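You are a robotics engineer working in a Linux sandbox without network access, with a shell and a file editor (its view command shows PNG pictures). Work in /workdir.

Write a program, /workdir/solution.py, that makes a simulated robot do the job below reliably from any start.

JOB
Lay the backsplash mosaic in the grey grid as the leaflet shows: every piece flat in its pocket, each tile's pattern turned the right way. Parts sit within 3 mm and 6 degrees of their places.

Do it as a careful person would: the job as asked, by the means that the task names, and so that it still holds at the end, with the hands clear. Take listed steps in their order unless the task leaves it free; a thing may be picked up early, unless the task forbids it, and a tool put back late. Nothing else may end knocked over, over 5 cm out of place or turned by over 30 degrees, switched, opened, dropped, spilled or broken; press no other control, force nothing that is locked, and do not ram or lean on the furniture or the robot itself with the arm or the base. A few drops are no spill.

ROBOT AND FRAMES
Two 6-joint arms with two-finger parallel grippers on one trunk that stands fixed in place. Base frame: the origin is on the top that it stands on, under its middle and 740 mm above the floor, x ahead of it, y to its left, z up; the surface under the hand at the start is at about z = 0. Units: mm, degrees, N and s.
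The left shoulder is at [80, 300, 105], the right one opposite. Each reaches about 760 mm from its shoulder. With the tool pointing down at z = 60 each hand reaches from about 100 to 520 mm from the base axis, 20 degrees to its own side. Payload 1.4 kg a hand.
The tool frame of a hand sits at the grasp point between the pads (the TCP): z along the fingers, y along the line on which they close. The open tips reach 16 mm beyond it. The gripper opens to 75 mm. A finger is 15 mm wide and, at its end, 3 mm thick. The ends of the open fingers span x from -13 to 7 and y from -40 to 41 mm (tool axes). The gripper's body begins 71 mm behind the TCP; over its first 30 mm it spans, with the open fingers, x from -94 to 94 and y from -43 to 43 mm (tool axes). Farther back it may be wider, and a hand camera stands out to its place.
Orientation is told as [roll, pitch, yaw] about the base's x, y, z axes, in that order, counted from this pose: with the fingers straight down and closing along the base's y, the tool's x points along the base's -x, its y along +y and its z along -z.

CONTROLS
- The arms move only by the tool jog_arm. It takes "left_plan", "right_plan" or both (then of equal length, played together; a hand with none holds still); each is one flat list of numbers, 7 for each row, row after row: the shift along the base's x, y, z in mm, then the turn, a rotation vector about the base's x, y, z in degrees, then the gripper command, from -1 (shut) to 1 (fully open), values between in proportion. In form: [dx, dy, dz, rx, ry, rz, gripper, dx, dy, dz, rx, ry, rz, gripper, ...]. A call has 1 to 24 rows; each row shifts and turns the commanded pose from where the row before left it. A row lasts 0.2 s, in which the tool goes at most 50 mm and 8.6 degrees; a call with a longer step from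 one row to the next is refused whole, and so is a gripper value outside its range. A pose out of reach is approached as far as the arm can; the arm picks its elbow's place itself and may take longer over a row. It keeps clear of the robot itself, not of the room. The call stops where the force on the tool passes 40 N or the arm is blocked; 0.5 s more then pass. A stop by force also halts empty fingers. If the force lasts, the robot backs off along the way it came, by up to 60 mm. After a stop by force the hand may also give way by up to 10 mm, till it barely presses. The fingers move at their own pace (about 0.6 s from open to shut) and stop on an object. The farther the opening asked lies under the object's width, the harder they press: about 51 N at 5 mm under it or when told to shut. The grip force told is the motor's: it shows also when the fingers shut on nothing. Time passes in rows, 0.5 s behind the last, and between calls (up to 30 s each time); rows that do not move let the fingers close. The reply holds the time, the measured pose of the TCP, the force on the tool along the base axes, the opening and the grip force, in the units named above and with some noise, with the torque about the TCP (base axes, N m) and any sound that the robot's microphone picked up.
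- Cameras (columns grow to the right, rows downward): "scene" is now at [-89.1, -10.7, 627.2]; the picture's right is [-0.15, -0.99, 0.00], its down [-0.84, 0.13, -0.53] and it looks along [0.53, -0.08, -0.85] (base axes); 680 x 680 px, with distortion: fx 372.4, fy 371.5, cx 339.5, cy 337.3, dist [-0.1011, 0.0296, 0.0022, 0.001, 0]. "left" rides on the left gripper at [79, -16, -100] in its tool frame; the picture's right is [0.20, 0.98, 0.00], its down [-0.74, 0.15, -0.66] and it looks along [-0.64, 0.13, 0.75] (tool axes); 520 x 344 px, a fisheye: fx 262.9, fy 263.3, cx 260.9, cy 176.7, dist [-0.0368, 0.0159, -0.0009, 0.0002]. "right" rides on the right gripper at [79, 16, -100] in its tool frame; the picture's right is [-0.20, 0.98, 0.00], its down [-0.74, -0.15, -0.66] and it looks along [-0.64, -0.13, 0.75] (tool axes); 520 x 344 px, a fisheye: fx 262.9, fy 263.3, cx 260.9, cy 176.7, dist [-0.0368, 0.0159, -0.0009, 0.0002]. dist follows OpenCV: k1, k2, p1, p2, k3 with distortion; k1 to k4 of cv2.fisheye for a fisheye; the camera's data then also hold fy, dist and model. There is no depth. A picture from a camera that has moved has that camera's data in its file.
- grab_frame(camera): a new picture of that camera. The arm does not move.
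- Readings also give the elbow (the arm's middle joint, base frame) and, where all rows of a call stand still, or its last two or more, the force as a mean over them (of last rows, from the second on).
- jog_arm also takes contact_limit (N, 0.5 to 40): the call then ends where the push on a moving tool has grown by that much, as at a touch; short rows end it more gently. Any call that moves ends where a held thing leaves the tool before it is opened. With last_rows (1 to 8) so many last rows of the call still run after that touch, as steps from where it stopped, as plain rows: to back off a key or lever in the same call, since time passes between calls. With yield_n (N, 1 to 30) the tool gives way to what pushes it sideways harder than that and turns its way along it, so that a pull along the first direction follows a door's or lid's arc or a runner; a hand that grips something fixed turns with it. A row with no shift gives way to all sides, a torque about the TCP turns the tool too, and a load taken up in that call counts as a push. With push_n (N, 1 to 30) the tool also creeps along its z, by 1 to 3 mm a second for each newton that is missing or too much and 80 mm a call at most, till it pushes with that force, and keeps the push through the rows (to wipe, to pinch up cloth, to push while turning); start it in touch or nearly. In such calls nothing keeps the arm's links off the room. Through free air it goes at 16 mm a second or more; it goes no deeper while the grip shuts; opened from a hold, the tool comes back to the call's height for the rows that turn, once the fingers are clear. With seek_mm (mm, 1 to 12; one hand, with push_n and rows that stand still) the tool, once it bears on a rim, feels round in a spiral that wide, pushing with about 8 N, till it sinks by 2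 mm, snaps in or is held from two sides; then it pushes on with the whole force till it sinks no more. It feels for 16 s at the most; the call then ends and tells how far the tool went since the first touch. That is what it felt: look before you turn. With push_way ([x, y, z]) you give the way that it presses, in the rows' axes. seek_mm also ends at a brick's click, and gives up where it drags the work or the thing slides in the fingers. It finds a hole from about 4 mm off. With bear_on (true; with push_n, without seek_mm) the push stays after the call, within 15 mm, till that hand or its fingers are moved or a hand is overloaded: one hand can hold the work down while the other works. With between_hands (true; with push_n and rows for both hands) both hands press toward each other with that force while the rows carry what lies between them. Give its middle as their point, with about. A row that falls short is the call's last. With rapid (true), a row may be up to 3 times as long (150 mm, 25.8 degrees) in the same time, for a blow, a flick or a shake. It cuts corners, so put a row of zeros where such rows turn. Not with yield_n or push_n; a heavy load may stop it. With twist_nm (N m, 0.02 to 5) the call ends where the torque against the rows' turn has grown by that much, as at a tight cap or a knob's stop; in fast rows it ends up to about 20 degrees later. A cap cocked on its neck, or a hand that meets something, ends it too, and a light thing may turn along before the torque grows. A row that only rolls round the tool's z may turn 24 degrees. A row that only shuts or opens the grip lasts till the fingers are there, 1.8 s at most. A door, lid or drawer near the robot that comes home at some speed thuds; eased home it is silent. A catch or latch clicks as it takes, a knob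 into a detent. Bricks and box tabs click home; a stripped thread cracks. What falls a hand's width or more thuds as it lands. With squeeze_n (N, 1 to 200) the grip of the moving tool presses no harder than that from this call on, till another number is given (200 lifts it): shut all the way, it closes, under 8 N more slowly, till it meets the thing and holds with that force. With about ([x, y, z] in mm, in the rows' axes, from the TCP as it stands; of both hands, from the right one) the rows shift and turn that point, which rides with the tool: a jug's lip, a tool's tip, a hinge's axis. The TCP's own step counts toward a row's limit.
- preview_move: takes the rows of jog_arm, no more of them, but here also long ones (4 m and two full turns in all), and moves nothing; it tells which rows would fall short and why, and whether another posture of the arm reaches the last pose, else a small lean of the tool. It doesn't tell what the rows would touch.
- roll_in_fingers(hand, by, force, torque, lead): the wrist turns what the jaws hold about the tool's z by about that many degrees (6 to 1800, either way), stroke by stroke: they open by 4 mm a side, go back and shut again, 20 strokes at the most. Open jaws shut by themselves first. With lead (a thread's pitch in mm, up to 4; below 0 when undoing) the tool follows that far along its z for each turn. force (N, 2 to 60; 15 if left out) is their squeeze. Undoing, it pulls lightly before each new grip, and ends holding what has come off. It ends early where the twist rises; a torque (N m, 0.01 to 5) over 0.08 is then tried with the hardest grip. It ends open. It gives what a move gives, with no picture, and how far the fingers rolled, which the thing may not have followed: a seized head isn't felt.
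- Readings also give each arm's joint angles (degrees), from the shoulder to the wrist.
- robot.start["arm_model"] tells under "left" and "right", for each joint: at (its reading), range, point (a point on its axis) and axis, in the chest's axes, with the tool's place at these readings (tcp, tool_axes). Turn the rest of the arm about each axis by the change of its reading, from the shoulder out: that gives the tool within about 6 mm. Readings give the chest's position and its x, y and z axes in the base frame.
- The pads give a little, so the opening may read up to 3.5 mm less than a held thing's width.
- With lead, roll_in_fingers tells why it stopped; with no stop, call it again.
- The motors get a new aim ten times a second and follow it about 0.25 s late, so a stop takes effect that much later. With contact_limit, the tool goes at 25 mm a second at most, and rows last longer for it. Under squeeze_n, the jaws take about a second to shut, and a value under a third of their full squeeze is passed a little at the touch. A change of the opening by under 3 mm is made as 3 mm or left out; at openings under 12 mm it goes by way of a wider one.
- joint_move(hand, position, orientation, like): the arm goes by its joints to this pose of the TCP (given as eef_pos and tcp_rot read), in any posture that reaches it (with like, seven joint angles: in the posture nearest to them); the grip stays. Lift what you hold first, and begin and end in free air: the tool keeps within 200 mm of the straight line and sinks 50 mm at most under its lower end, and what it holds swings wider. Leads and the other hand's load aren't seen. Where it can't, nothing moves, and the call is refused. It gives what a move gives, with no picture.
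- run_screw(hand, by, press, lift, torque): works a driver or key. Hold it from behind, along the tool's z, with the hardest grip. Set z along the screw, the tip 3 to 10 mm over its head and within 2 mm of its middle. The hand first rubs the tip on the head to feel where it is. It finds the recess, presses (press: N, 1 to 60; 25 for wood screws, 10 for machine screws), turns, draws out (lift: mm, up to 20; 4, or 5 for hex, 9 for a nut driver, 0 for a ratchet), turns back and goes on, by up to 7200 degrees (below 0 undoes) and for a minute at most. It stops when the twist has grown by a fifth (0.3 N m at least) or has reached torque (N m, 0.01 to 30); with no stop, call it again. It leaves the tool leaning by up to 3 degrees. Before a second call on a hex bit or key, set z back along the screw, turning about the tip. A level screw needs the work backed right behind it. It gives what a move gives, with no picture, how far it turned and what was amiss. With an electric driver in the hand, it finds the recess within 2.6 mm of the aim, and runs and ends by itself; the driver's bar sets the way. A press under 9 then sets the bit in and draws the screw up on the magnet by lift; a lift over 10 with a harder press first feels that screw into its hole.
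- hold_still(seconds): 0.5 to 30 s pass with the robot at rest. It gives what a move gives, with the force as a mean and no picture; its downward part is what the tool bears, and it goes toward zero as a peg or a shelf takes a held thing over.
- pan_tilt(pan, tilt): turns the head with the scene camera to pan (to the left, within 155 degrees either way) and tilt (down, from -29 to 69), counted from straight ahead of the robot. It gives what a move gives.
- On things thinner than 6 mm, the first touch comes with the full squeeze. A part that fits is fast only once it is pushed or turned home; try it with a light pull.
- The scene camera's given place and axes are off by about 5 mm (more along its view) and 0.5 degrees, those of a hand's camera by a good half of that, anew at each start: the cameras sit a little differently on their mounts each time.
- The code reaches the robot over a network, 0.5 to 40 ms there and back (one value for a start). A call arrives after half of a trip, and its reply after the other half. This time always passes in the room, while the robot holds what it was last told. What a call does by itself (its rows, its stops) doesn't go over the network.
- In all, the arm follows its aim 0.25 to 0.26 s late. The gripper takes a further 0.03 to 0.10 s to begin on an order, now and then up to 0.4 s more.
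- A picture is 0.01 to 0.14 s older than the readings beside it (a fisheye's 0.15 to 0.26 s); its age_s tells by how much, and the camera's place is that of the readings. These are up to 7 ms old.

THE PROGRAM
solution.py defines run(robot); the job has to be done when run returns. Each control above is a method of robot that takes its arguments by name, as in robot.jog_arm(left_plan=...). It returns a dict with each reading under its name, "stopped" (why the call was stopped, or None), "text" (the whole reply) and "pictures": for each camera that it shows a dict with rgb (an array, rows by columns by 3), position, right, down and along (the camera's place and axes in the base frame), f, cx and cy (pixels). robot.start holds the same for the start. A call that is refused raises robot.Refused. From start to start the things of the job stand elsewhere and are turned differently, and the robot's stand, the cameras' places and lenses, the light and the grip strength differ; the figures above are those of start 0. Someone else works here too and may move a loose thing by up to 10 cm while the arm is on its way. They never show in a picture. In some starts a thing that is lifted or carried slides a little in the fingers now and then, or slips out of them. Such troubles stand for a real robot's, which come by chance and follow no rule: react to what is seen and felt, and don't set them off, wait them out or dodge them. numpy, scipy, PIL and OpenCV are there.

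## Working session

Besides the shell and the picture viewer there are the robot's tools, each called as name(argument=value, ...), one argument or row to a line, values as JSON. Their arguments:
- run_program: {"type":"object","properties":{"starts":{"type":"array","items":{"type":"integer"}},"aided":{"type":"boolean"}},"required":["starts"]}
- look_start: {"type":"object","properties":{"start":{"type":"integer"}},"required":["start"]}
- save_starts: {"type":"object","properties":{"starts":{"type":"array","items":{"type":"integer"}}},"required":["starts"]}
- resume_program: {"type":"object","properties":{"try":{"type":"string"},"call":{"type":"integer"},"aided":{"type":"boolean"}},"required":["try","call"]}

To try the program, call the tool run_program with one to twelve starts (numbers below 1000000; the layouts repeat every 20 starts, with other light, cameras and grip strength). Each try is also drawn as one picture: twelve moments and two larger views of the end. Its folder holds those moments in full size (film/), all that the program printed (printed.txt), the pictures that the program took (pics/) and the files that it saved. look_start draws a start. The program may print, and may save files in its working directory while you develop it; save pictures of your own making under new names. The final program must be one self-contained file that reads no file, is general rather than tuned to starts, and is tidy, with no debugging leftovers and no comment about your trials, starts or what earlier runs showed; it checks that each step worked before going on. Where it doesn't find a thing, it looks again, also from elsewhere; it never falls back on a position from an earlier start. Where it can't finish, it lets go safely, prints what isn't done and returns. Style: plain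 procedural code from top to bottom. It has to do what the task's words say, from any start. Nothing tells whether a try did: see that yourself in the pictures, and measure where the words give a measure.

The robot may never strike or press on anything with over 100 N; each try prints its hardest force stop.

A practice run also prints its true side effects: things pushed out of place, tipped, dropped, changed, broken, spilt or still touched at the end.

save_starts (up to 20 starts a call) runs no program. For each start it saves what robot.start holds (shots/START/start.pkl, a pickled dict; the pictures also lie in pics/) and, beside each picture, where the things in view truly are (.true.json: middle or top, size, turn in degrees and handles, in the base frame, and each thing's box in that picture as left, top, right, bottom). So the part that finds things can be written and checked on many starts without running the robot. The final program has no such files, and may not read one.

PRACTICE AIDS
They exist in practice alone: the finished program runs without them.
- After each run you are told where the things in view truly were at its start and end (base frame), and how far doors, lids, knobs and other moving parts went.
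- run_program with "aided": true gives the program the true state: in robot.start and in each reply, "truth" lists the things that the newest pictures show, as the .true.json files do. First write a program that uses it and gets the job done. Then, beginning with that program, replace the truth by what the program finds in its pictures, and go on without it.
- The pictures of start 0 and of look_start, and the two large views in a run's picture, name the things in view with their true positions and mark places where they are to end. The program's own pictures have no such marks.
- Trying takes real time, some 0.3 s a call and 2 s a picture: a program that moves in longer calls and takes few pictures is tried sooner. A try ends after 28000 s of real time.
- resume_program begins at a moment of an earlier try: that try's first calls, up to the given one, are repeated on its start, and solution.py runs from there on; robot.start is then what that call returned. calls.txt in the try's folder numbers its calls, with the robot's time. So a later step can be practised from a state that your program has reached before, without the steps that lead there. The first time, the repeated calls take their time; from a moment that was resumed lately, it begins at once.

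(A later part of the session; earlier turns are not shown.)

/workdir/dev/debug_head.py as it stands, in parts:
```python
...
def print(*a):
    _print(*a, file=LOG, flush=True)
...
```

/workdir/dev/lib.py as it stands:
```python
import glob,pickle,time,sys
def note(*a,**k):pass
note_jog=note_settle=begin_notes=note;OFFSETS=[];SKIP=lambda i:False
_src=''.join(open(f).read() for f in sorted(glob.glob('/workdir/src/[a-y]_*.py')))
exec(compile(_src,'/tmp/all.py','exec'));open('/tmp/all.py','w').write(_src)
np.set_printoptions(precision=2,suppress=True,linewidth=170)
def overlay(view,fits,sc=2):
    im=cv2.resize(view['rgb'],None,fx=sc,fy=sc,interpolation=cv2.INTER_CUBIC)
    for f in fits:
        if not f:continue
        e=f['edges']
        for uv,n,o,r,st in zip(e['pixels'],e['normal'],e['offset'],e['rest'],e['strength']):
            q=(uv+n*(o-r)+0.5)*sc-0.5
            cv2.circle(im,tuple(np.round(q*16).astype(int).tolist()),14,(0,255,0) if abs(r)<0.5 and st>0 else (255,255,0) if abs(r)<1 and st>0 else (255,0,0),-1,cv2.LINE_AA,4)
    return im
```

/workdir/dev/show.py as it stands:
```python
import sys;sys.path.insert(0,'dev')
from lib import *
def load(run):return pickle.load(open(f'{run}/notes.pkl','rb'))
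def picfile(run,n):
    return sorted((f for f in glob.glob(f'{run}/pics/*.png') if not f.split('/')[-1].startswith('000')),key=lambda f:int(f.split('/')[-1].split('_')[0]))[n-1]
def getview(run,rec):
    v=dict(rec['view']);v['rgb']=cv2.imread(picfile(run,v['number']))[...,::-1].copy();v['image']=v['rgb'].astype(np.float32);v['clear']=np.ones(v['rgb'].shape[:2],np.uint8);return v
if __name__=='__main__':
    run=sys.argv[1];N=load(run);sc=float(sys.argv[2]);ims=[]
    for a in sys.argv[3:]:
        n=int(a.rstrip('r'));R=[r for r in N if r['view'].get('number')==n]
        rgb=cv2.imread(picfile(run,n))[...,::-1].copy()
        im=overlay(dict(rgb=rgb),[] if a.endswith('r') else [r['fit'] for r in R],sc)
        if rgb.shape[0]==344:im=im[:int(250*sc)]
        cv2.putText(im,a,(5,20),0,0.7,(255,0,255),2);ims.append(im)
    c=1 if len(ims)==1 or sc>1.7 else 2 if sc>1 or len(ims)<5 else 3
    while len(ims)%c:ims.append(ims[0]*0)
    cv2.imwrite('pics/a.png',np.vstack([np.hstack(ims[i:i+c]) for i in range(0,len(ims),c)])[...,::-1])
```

View /workdir/pics/a.png

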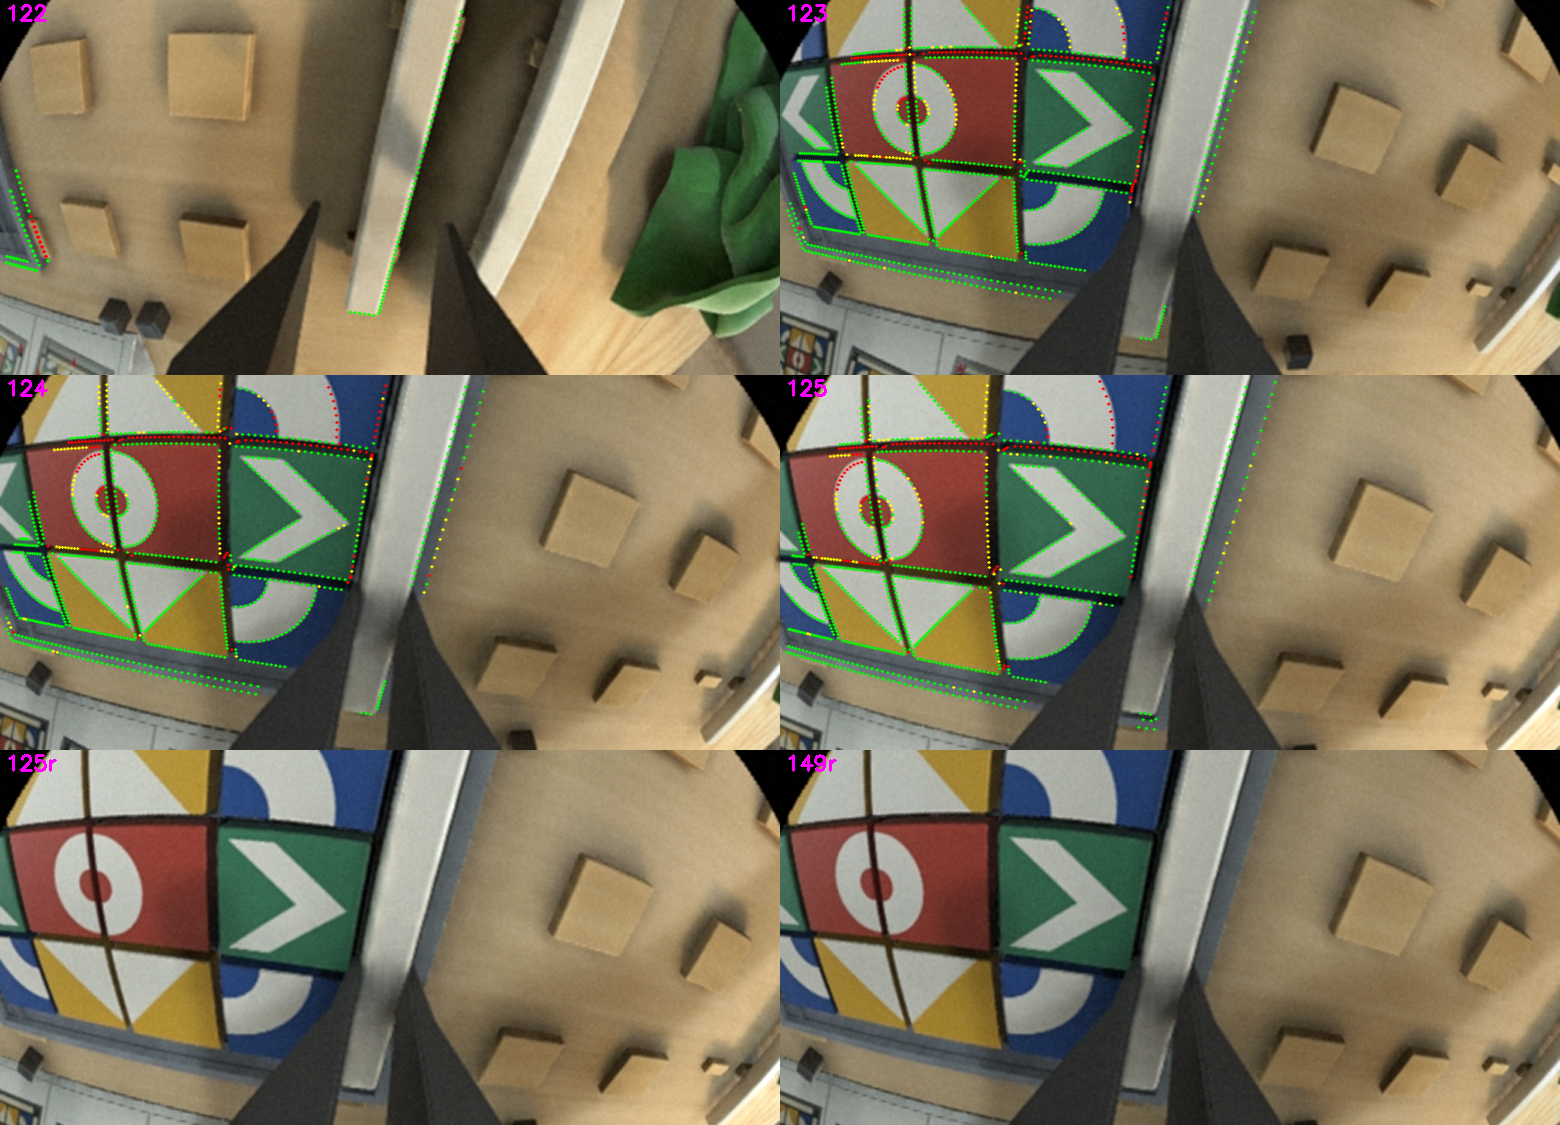

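```bash
cd /workdir && for s in 20 24 30; do echo == $s; grep -n "STOP\|SOUND\|FALLEN\|piece at" runs/009_start$s/log.txt | grep -v "NO PLAN" | cut -c1-170 | awk '{ if ($0 ~ /piece at/) {last=$0} else {if (last!="") print last; last=""; print $0} }' | head -24; done
```

```text
== 20
695:corner piece at (88, 114) ('left', 0, 0, 270, 1.5) [409. 233.] t 1278.5 # 159
709:   STOP stopped in row 4 (left hand): the force on the tool passed its limit at 45 N (the readings are from after the stop); the commanded pose is now the measured on
714:   STOP None [ 0.47  4.1  -6.9   5.44  2.38  1.13] [377.2   47.87  47.36] 15.0 [-1.1, 1.5, -0.9]
745:   STOP None [  2.19  10.47 -16.55  10.6    3.22   3.18] [383.11  40.18  48.25] 15.2 [-19.0, 21.8, 7.1]
751:   STOP None [ 0.06  2.31 -1.51  5.23  1.39  1.86] [471.56 208.9   24.76] 15.2 [9.3, -3.7, 22.2]
752:   STOP stopped in row 1 (left hand): the force on the tool passed its limit at 40 N (the readings are from after the stop); the commanded pose is now the measured on
979:corner piece at (88, -114) ('right', -22, 0, 0, 10.7) [ 479. -340.] t 1742.1 # 197
1067:   STOP stopped in row 6 (right hand): the force on the tool passed its limit at 46 N (the readings are from after the stop); the commanded pose is now the measured 
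1290:corner piece at (-88, -114) ('left', 14, 180, 0, 11.0) [443. 118.] t 2230.8 # 241
1307:   STOP None [-0.2  -1.34  1.94  7.89  1.14 -1.5 ] [435.47 -57.26  51.87] 15.0 [-1.6, 0.8, -0.6]
1309:   STOP None [  3.03  -4.02   6.44 -10.85  -1.71   3.12] [462.15 404.27  97.47] 75.0 [-0.2, -0.3, -0.6]
== 24
555:short piece at (0, 114) ('left', 22, 180, 0, 14.4) [294. -49.] t 1164.2 # 165
556:   STOP stopped in row 3 (left hand): the force on the tool passed its limit at 46 N (the readings are from after the stop); the commanded pose is now the measured on
832:corner piece at (88, 114) ('right', 0, 270, -180, 2.1) [ 442. -325.] t 1738.2 # 239
857:   STOP None [ 1.21  9.09 -9.71  8.2   4.05  4.16] [389.81 -42.56  62.68] 15.0 [1.6, 7.9, 20.2]
861:   STOP None [ 1.13  8.55 -8.96  7.53  3.62  3.86] [389.99 -42.8   63.26] 15.0 [0.2, 6.1, 21.5]
865:   STOP None [ 1.03  8.5  -9.9   6.81  1.97  3.92] [388.85 -49.56  62.66] 15.0 [0.2, 4.6, 21.1]
875:   STOP None [ 0.09  2.15 -7.5   7.48  1.95 -0.1 ] [ 429.54 -192.79   43.62] 15.0 [3.4, 0.1, -1.0]
1033:corner piece at (-88, 114) ('right', 0, 0, 90, 1.4) [ 430. -189.] t 2102.2 # 280
1058:   STOP None [ 1.06  8.7  -6.71  5.84  2.9   2.73] [204.78 -48.61  56.37] 14.8 [0.1, -0.3, 5.2]
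1062:   STOP None [ 1.29  8.47 -6.54  5.76  2.97  2.81] [206.32 -49.11  55.88] 14.8 [0.1, 1.7, 5.8]
1066:   STOP None [ 1.13  8.4  -6.56  5.75  2.71  2.78] [205.98 -48.98  55.78] 14.8 [-0.1, 4.6, 9.2]
1070:   STOP None [ 0.92  8.29 -6.51  5.66  2.58  2.7 ] [205.4  -48.82  55.69] 14.8 [0.7, 4.1, 10.9]
1074:   STOP None [  1.76  19.44 -17.44  17.61   4.85   6.09] [205.38 -48.91  55.46] 14.8 [0.5, 6.3, 12.2]
1079:   STOP stopped in row 6 (right hand): the force on the tool passed its limit at 46 N (the readings are from after the stop); the commanded pose is now the measured 
1101:   STOP None [ -0.08  -1.83 -10.08  -1.57   0.11  -0.92] [218.65 -23.34  43.08] 22.2 [0.7, -0.9, -0.1]
1102:   STOP stopped in row 13 (right hand): the arm was blocked (hand on something outside); the commanded pose is now the measured one [-62.28 -16.33  10.99  -1.3   19.
1103:   STOP None [ 1.52  4.85 -5.84  2.43  3.38  3.12] [ -28.38 -572.72  164.42] 75.0 [-0.8, -0.5, 0.1]
== 30
39:blue piece at (52, 78) ('left', -14, 180, 0, 6.1) [401.  83.] t 119.2 # 14
47:   STOP stopped in row 1 (left hand): the held thing left the tool; the commanded pose is now the measured one [ 12.66  15.26 -25.12   7.04  22.55 103.26] [400.94  83.
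49:   FALLEN [401.33  79.84  55.25] 0.0
83:yellow piece at (52, 26) ('right', 0, 270, 0, 1.8) [ 398. -375.] t 203.5 # 24
93:   STOP stopped in row 1 (right hand): the held thing left the tool; the commanded pose is now the measured one [ 43.37  15.95 -23.7    8.55  -0.97  43.42] [ 404.16 -3
95:   FALLEN [ 403.92 -374.26   55.64] 0.0
378:yellow piece at (-52, -26) ('right', 0, 90, 0, 2.8) [ 401. -378.] t 723.2 # 93
387:   STOP stopped in row 2 (right hand): the held thing left the tool; the commanded pose is now the measured one [ 32.02  -2.16   3.1   -0.92  -0.33 -67.71] [ 401.38 -
389:   FALLEN [ 401.43 -369.41   56.81] 0.0
623:short piece at (0, 114) ('right', -7, 0, 0, 3.2) [ 330. -457.] t 1118.8 # 158
630:   STOP stopped in row 5 (right hand): the held thing left the tool; the commanded pose is now the measured one [ 59.99  17.08 -25.4    9.82   6.8   61.17] [ 383.47 -
632:   FALLEN [ 363.2  -412.01   62.87] 0.0
887:corner piece at (88, 114) ('right', -14, 270, -270, 6.3) [ 435. -452.] t 2058.6 # 280
936:   STOP None [ 0.45  0.01  0.64  6.42 -4.62  1.08] [405.7   10.09  52.78] 14.8 [9.4, -1.4, 1.7]
947:   STOP stopped in row 15 (right hand): the force on the tool passed its limit at 44 N (the readings are from after the stop); the commanded pose is now the measured 
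960:corner piece at (88, -114) ('right', 0, 270, -180, 1.7) [ 456. -350.] t 2147.9 # 293
1010:   STOP None [-19.19  11.83 -24.4    0.23 -13.49  47.16] [ 436.01 -232.71   65.53] 15.1 [-1.8, -1.6, -0.7]
1118:corner piece at (-88, 114) ('left', 7, 180, -180, 9.1) [463.  78.] t 2441.3 # 325
1173:   STOP None [ -1.04   9.59 -11.01   8.92  -2.78  -3.14] [244.    10.01  52.48] 14.8 [2.0, 1.1, 5.7]
1177:   STOP None [ -2.53  21.79 -25.24  23.01  -7.94  -9.83] [243.17  10.93  52.04] 14.8 [4.6, 0.1, 8.2]
1181:   STOP None [ -2.59  21.64 -25.    22.84  -7.81  -9.5 ] [242.72  10.64  52.12] 14.8 [2.0, 0.1, 6.4]
1185:   STOP None [ -2.43  21.65 -25.33  22.9   -7.37  -9.59] [242.15  10.98  51.94] 14.8 [3.3, -1.1, 8.2]
1247:corner piece at (-88, -114) ('left', -30, 90, 180, 29.8) [527. 100.] t 2621.3 # 347
1274:   STOP None [ 0.09  1.67 -2.48  5.24  0.38  0.9 ] [ 249.02 -207.29   61.62] 14.8 [-0.2, 2.8, 12.1]
```

```bash
cd /workdir && cat > dev/an13.py <<'E'
import sys;sys.path.insert(0,'dev')
from show import *
for s in sys.argv[1:]:
    run=f'runs/{s}';N=load(run)
    last={}
    for r in N:
        if r['tag']=='grid': last[r['view']['number']]=r['fit']
    print(s,' '.join(f"{n}:{int(100*f['share']) if f else '-'}" for n,f in last.items() if f and f['share']<0.72))
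E
python3 dev/an13.py 009_start20 009_start24 009_start30 009_start23 009_start22 009_start21 | cut -c1-900
```

```text
009_start20 173:41 174:30 175:35 176:35 177:34 181:60 182:65 183:38 184:37 185:39 186:40 187:38 188:37 189:57 191:54 194:56 195:51 201:43 202:45 203:42 204:54 205:47 206:48 207:61 208:49 224:45 229:39 230:37 231:29 232:29 233:22 234:27 235:22 236:26 237:24 239:43 242:54 243:55 246:59
009_start24 170:66 215:65 216:66 221:71 222:68 223:65 224:70 225:70 226:68 227:70 228:65 231:70 232:67 233:69 234:68 235:69 236:68 237:68 238:70 239:70 243:69 244:71 248:71 279:66 280:70 295:37 296:43 297:42 298:43 299:50
009_start30 172:67 186:67 200:56 236:58 244:63 252:70 258:62 266:69 271:71 272:69 274:71 277:60 285:65 286:66 287:68 288:67 289:65 290:69 291:40 307:67 308:70 311:71 317:70 339:46 340:39 341:48 342:45 343:46 344:49 345:47 346:50 347:48 350:42 351:44 352:40 353:68 354:38 355:46 356:40 357:56 358:63 359:31 360:27 362:25
009_start23 200:71 201:70 226:68 231:71 236:68 237:62 248:65 249:68 251:67
009_start22 249:69
009_start21 213:71 239:61 268:57 269:50 293:65 315:66 316:39 322:48 323:66
```

```bash
cd /workdir && sed -n 695,752p runs/009_start20/log.txt | cut -c1-170; python3 dev/show.py runs/009_start20 1.5 160 161 162 163 164 165
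```

```text
corner piece at (88, 114) ('left', 0, 0, 270, 1.5) [409. 233.] t 1278.5 # 159
     #160 grid (0.92, 224) [ 0.91  0.32  0.28 -0.07 -0.04  0.25]
   locate corner 0.84 0.98 [ 0.43  0.45 -1.68 -0.28  0.05 -0.02] 29.3 (np.float64(0.98), np.float64(31.0))
     #161 grid (0.82, 142) [-0.35 -0.03 -0.15  0.03  0.04 -0.06]
   close 0.93 [ 0.28  0.14 -0.08 -0.04 -0.03 -0.02] [408.45 233.84  30.88] 0.1
      settle [ 0.17  0.42 -0.51 -0.01  0.41  0.05] [-0.05 -0.23  0.06 -0.09  0.14 -0.05]
     #162 grid (0.93, 1178) [ 0.12  0.27 -0.2   0.05 -0.18 -0.14]
   hand 3 0.91 [ 1.08 -0.06  0.25  0.03 -8.29 -0.  ] gap 15.0
     #163 grid (0.91, 1141) [-0.53  0.73  0.13  0.2  -0.02 -0.01]
   hand 1 0.89 [-0.48  0.   -0.09 -0.02 -0.09 -0.  ] gap 15.0
      settle [-0.06  0.1  -0.69  0.12 -0.29  0.18] [-0.13  0.05 -0.22  0.19  0.06 -0.09]
     #164 grid (0.91, 988) [ 0.31 -0.1   0.06  0.09 -0.06  0.05]
   hand 9 0.84 [ 15.35   0.08   0.7   -0.   -10.52   0.  ] gap 15.0
   servo True True [-12.52  -0.43] [12.69  0.46] [5.96 5.87 8.9  8.8 ] 5
   STOP stopped in row 4 (left hand): the force on the tool passed its limit at 45 N (the readings are from after the stop); the commanded pose is now the measured one [ 
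     #165 grid (0.38, 405) [ 3.57 -3.48  0.4   0.06 -0.39  0.48]
     #165 grid (0.88, 941) [ 8.52 -6.08  0.24  0.2   0.03 -0.72]
   hand 5 0.86 [-14.87   0.    -0.77  -0.04  -1.38   0.02] gap 15.0
   servo False True [6.79 4.55] [7.31 5.02] [4.51 5.19 5.83 6.51] 5
   STOP None [ 0.47  4.1  -6.9   5.44  2.38  1.13] [377.2   47.87  47.36] 15.0 [-1.1, 1.5, -0.9]
     #166 grid (0.88, 863) [ 1.2  -0.7  -0.6   0.08  0.06 -0.05]
   hand 10 0.78 [14.76  0.09  0.16 -0.   13.52 -0.04] gap 15.0
   servo False True [-14.56   1.01] [14.75  1.09] [8.2  8.41 5.41 5.63] 5
      settle [ 2.33 -8.07 -1.53 -2.35 -0.2   0.95] [-0.07 -0.01  0.03 -0.05  0.26  0.1 ]
      settle [ 1.8  -7.46 -2.18 -2.17 -0.49  0.31] [-0.16  0.12 -0.25 -0.33 -0.02  0.38]
      settle [ 1.9  -7.97 -1.61 -2.16 -0.6   0.39] [-0.13 -0.05 -0.03 -0.55 -0.24  0.56]
      settle [ 2.06 -7.88 -1.59 -1.67 -0.61  0.28] [-0.08 -0.17  0.11 -0.75 -0.44  0.76]
      settle [ 2.23 -6.78 -4.04 -1.77 -0.3   0.22] [ 0.02 -0.07 -0.07 -0.94 -0.63  0.95]
     #167 grid (0.77, 873) [ 3.53 -5.02  0.87 -0.66 -0.34  0.11]
   hand 5 0.83 [-15.14  -0.    -0.79  -0.04  -2.35   0.02] gap 15.0
   servo False True [ 7.89 -2.49] [8.03 2.63] [9.04 8.84 9.15 8.95] 5
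      settle [ 1.4   1.69 -0.14  0.28 -0.27  0.44] [ 0.02 -0.07 -0.07 -0.94 -0.63  0.95]
      settle [1.43 0.72 0.25 0.08 0.05 0.09] [-0.1  -0.02 -0.07 -0.94 -0.37  1.  ]
      settle [ 0.79 -0.42 -0.24  0.08 -0.35 -0.07] [-0.21  0.11 -0.29 -0.78 -0.36  0.94]
      settle [ 0.99 -0.3  -0.35 -0.03 -0.24 -0.25] [-0.17  0.12 -0.26 -0.91 -0.2   0.95]
      settle [ 0.55 -0.85 -0.05 -0.32  0.04  0.1 ] [-0.16  0.11 -0.2  -1.   -0.12  0.84]
      settle [ 0.1  -1.43  0.34 -0.01  0.14  0.  ] [-0.19  0.14 -0.29 -1.   -0.23  0.85]
      settle [ 0.79  0.19  0.35 -0.03 -0.24 -0.25] [-0.16  0.32 -0.47 -0.82 -0.28  0.88]
     #168 grid (0.83, 933) [ 2.96 -0.16 -1.04  0.17 -0.03  0.  ]
   hand 1 0.87 [ 0.02  0.    0.    0.03  0.   -0.02] gap 15.0
   servo True True [ 2.08 -2.13] [2.12 2.16] [5.85 5.79 5.93 5.87] 5
      settle [ 1.5  -1.17 -0.55 -0.29 -0.03  0.19] [-0.17  0.24 -0.37 -0.94 -0.21  0.77]
      settle [ 2.03 -0.64 -0.27  0.1  -0.42 -0.08] [-0.25  0.46 -0.65 -0.97 -0.33  0.81]
      settle [ 0.16 -1.72 -0.76 -0.19 -0.14 -0.03] [-0.24  0.61 -0.85 -1.   -0.12  0.78]
      settle [-1.25  1.05  2.83 -0.1   0.07 -0.21] [-0.18  0.67 -0.89 -1.   -0.14  0.83]
      settle [-1.13 -0.09  2.13  0.21  0.15  0.1 ] [-0.18  0.48 -0.72 -0.91 -0.19  0.73]
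      settle [-0.07  0.05 -0.58 -0.2   0.17 -0.09] [-0.12  0.53 -0.9  -0.73 -0.18  0.83]
     #169 grid (0.83, 934) [ 1.64 -0.16 -0.38  0.13  0.06  0.05]
   hand 9 0.88 [ 17.     0.66  -1.09  -0.06 -12.67  -0.07] gap 15.0
   servo True True [-12.     0.16] [12.2   0.16] [ 8.24  8.33 11.73 11.83] 5
   STOP None [  2.19  10.47 -16.55  10.6    3.22   3.18] [383.11  40.18  48.25] 15.2 [-19.0, 21.8, 7.1]
     #170 grid (0.26, 272) [ 1.08 -2.25  1.99 -0.26  0.08  0.1 ]
     #170 grid (0.92, 938) [ 9.4  -7.38  0.22 -0.02 -0.17 -0.61]
   hand 10 0.71 [ 0.02  0.01 -0.    0.02 -0.   -0.02] gap 15.2
   servo False True [-8.48  1.81] [8.8  2.06] [7.17 7.46 9.05 9.34] 8.1
   FAILED
   STOP None [ 0.06  2.31 -1.51  5.23  1.39  1.86] [471.56 208.9   24.76] 15.2 [9.3, -3.7, 22.2]
   STOP stopped in row 1 (left hand): the force on the tool passed its limit at 40 N (the readings are from after the stop); the commanded pose is now the measured one [ 
```

View /workdir/pics/a.png

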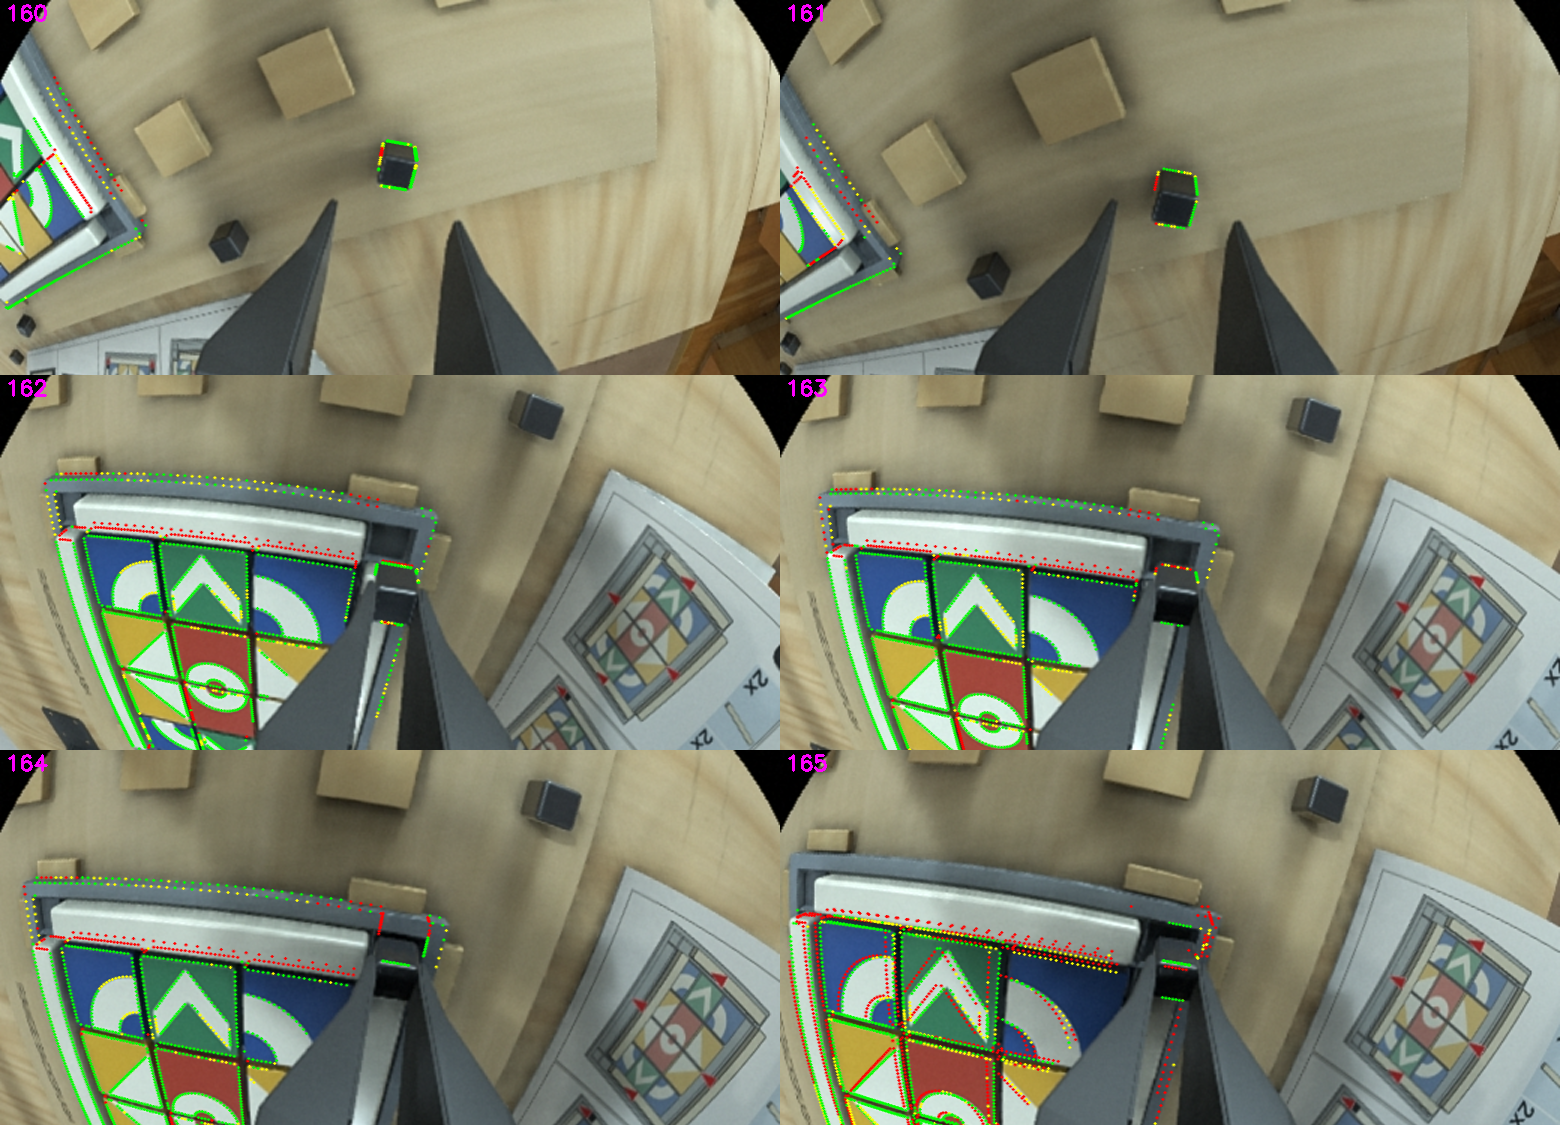

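```bash
cd /workdir && cat > dev/an14.py <<'E'
import re,sys,numpy as np
np.set_printoptions(precision=1,suppress=True,linewidth=200)
for s in sys.argv[1:]:
    print('==',s);cur=None;seq=[]
    def flush():
        if cur and seq and cur.split()[0] in('blue','red','green','yellow'):
            a=np.array([x[2] for x in seq])
            if np.abs(a[:,[0,2]]).max()>1.6 or np.abs(a[:,3:]).max()>2.5:
                print(cur[:62],cur.split('#')[-1].strip())
                for x in seq[:5]:print('    ',x)
    for l in open(f'runs/{s}/log.txt'):
        if 'piece at' in l and not l.startswith('NO'):flush();cur=l;seq=[]
        m=re.match(r'\s+hand (\d+) ([\d.]+) \[(.*)\] gap (.*)',l)
        if m:seq.append((int(m[1]),float(m[2]),np.array(m[3].split(),float),float(m[4])))
    flush()
E
python3 dev/an14.py 009_start20 009_start21 009_start22 009_start23 009_start24 009_start30 | sed 's/array//' | head -120
```

```text
== 009_start20
green piece at (0, -78) ('right', 0, 180, 0, 2.9) [ 355. -250. 62
     (1, 0.95, ([-1.7,  0. , -0.2,  0.4, -0.9,  0.3]), 47.0)
     (1, 1.0, ([-1.6,  0.1, -0.4,  0.4, -0.9,  0.3]), 47.0)
     (1, 0.95, ([-1.6,  0.1, -0.4,  0.3, -0.8,  0.2]), 47.0)
     (1, 0.95, ([-1.7,  0.1, -0.3,  0.3, -0.9,  0.3]), 47.0)
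     (1, 0.95, ([-1.6,  0.1, -0.3,  0.3, -0.8,  0.3]), 47.0)
yellow piece at (-52, -26) ('right', 22, 180, 0, 18.2) [ 185.  83
     (1, 0.91, ([ 1.5, -0.2, -0.7, -0.1, -1.9,  0.1]), 47.0)
     (1, 0.97, ([ 1.7, -0.1, -0.8, -0.1, -2.2,  0.1]), 47.0)
     (1, 0.9, ([ 1.3, -0.5, -0.7,  0.3,  0.8,  0.1]), 47.0)
== 009_start21
yellow piece at (-52, -26) ('right', 14, 0, 0, 10.0) [ 192. -4 130
     (1, 1.0, ([ 0.8, -0.1,  0.1,  0.2, -0.5, -0.1]), 46.9)
     (1, 0.98, ([ 0.9, -0.1,  0.1,  0.2, -0.4, -0.1]), 46.9)
     (1, 0.93, ([ 3. ,  0.7, -1.5,  0.3, -2.6, -0.2]), 46.9)
     (1, 0.97, ([ 0.8, -0.1,  0.1,  0.2, -0.4, -0.1]), 46.9)
     (1, 0.95, ([ 0.8, -0.1,  0.1,  0.1, -0.4, -0.1]), 46.9)
== 009_start22
== 009_start23
yellow piece at (-52, -26) ('right', 0, 90, 0, 3.9) [ 174. -38 84
     (1, 0.92, ([-0. ,  0. ,  0. ,  0.1, -0.5, -0.2]), 47.0)
     (1, 0.86, ([ 0. ,  0.2, -0.2, -0.1, -0.2, -0.1]), 47.0)
     (1, 1.0, ([ 0.1,  0.1, -0. , -0.2, -4.4,  0. ]), 47.0)
     (1, 0.95, ([ 0.3, -0.1,  0.2, -0.8, -5.9,  0.6]), 47.0)
     (1, 0.86, ([ 0.4, -0.1, -0. , -0.6, -6.2,  0.6]), 47.0)
== 009_start24
blue piece at (52, 78) ('right', 0, 270, 0, 1.4) [346. -85.] t 34
     (1, 0.9, ([ 0.7, -0.3, -0.6, -0.2,  1.6,  0.2]), 46.9)
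     (1, 0.88, ([ 0.7, -0.3, -0.5, -0.3,  1.8,  0.3]), 46.9)
     (2, 0.8, ([ 1.5, -0.1, -1.5, -0.7,  3.4,  0.6]), 46.9)
     (1, 0.82, ([ 0.4, -0. , -0.4, -0.2,  0.7,  0.4]), 46.9)
     (2, 0.8, ([ 0.4,  0. , -0.5, -0.3,  0.8,  0.4]), 46.9)
red piece at (0, -26) ('right', -14, 90, 0, 12.9) [355. 108.]  109
     (2, 0.91, ([-2.9,  0.1, -1.5, -0.3, -0.9, -0.1]), 46.7)
     (1, 0.97, ([ 0. , -0. , -0.1, -0.1,  0.3, -0.1]), 46.7)
     (1, 0.94, ([-0.1, -0.1,  0. , -0.1,  0.2, -0.1]), 46.7)
== 009_start30
```

```bash
cd /workdir && cat > dev/crop.py <<'E'
import sys;sys.path.insert(0,'dev')
from show import *
# usage: crop.py scale x0 y0 x1 y1 cols run:n[r] ...
sc=float(sys.argv[1]);x0,y0,x1,y1,cols=map(int,sys.argv[2:7]);ims=[];cache={}
for a in sys.argv[7:]:
    run,n=a.split(':');run=glob.glob(f'runs/{run}')[0];raw=n.endswith('r');n=int(n.rstrip('r'))
    if run not in cache:cache={run:load(run)}
    R=[r for r in cache[run] if r['view'].get('number')==n and r['tag']!='grid'][-1:]
    rgb=cv2.imread(picfile(run,n))[...,::-1].copy()
    if raw: rgb=(255*(rgb/255)**0.7).astype(np.uint8)
    im=overlay(dict(rgb=rgb),[] if raw else [r['fit'] for r in R],sc)[int(y0*sc):int(y1*sc),int(x0*sc):int(x1*sc)].copy()
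    cv2.putText(im,a.split('start')[-1],(5,20),0,0.6,(255,0,255),2);ims.append(im)
while len(ims)%cols:ims.append(ims[0]*0)
cv2.imwrite('pics/a.png',np.vstack([np.hstack(ims[i:i+cols]) for i in range(0,len(ims),cols)])[...,::-1])
E
R=009_start23; python3 dev/crop.py 3.2 215 80 315 180 5 $R:246r $R:247r $R:248r $R:249r $R:250r $R:251r $R:251 $R:232r $R:232 $R:245r $R:233r $R:234r $R:235r $R:236r $R:237r
```

```text
(no output)
```

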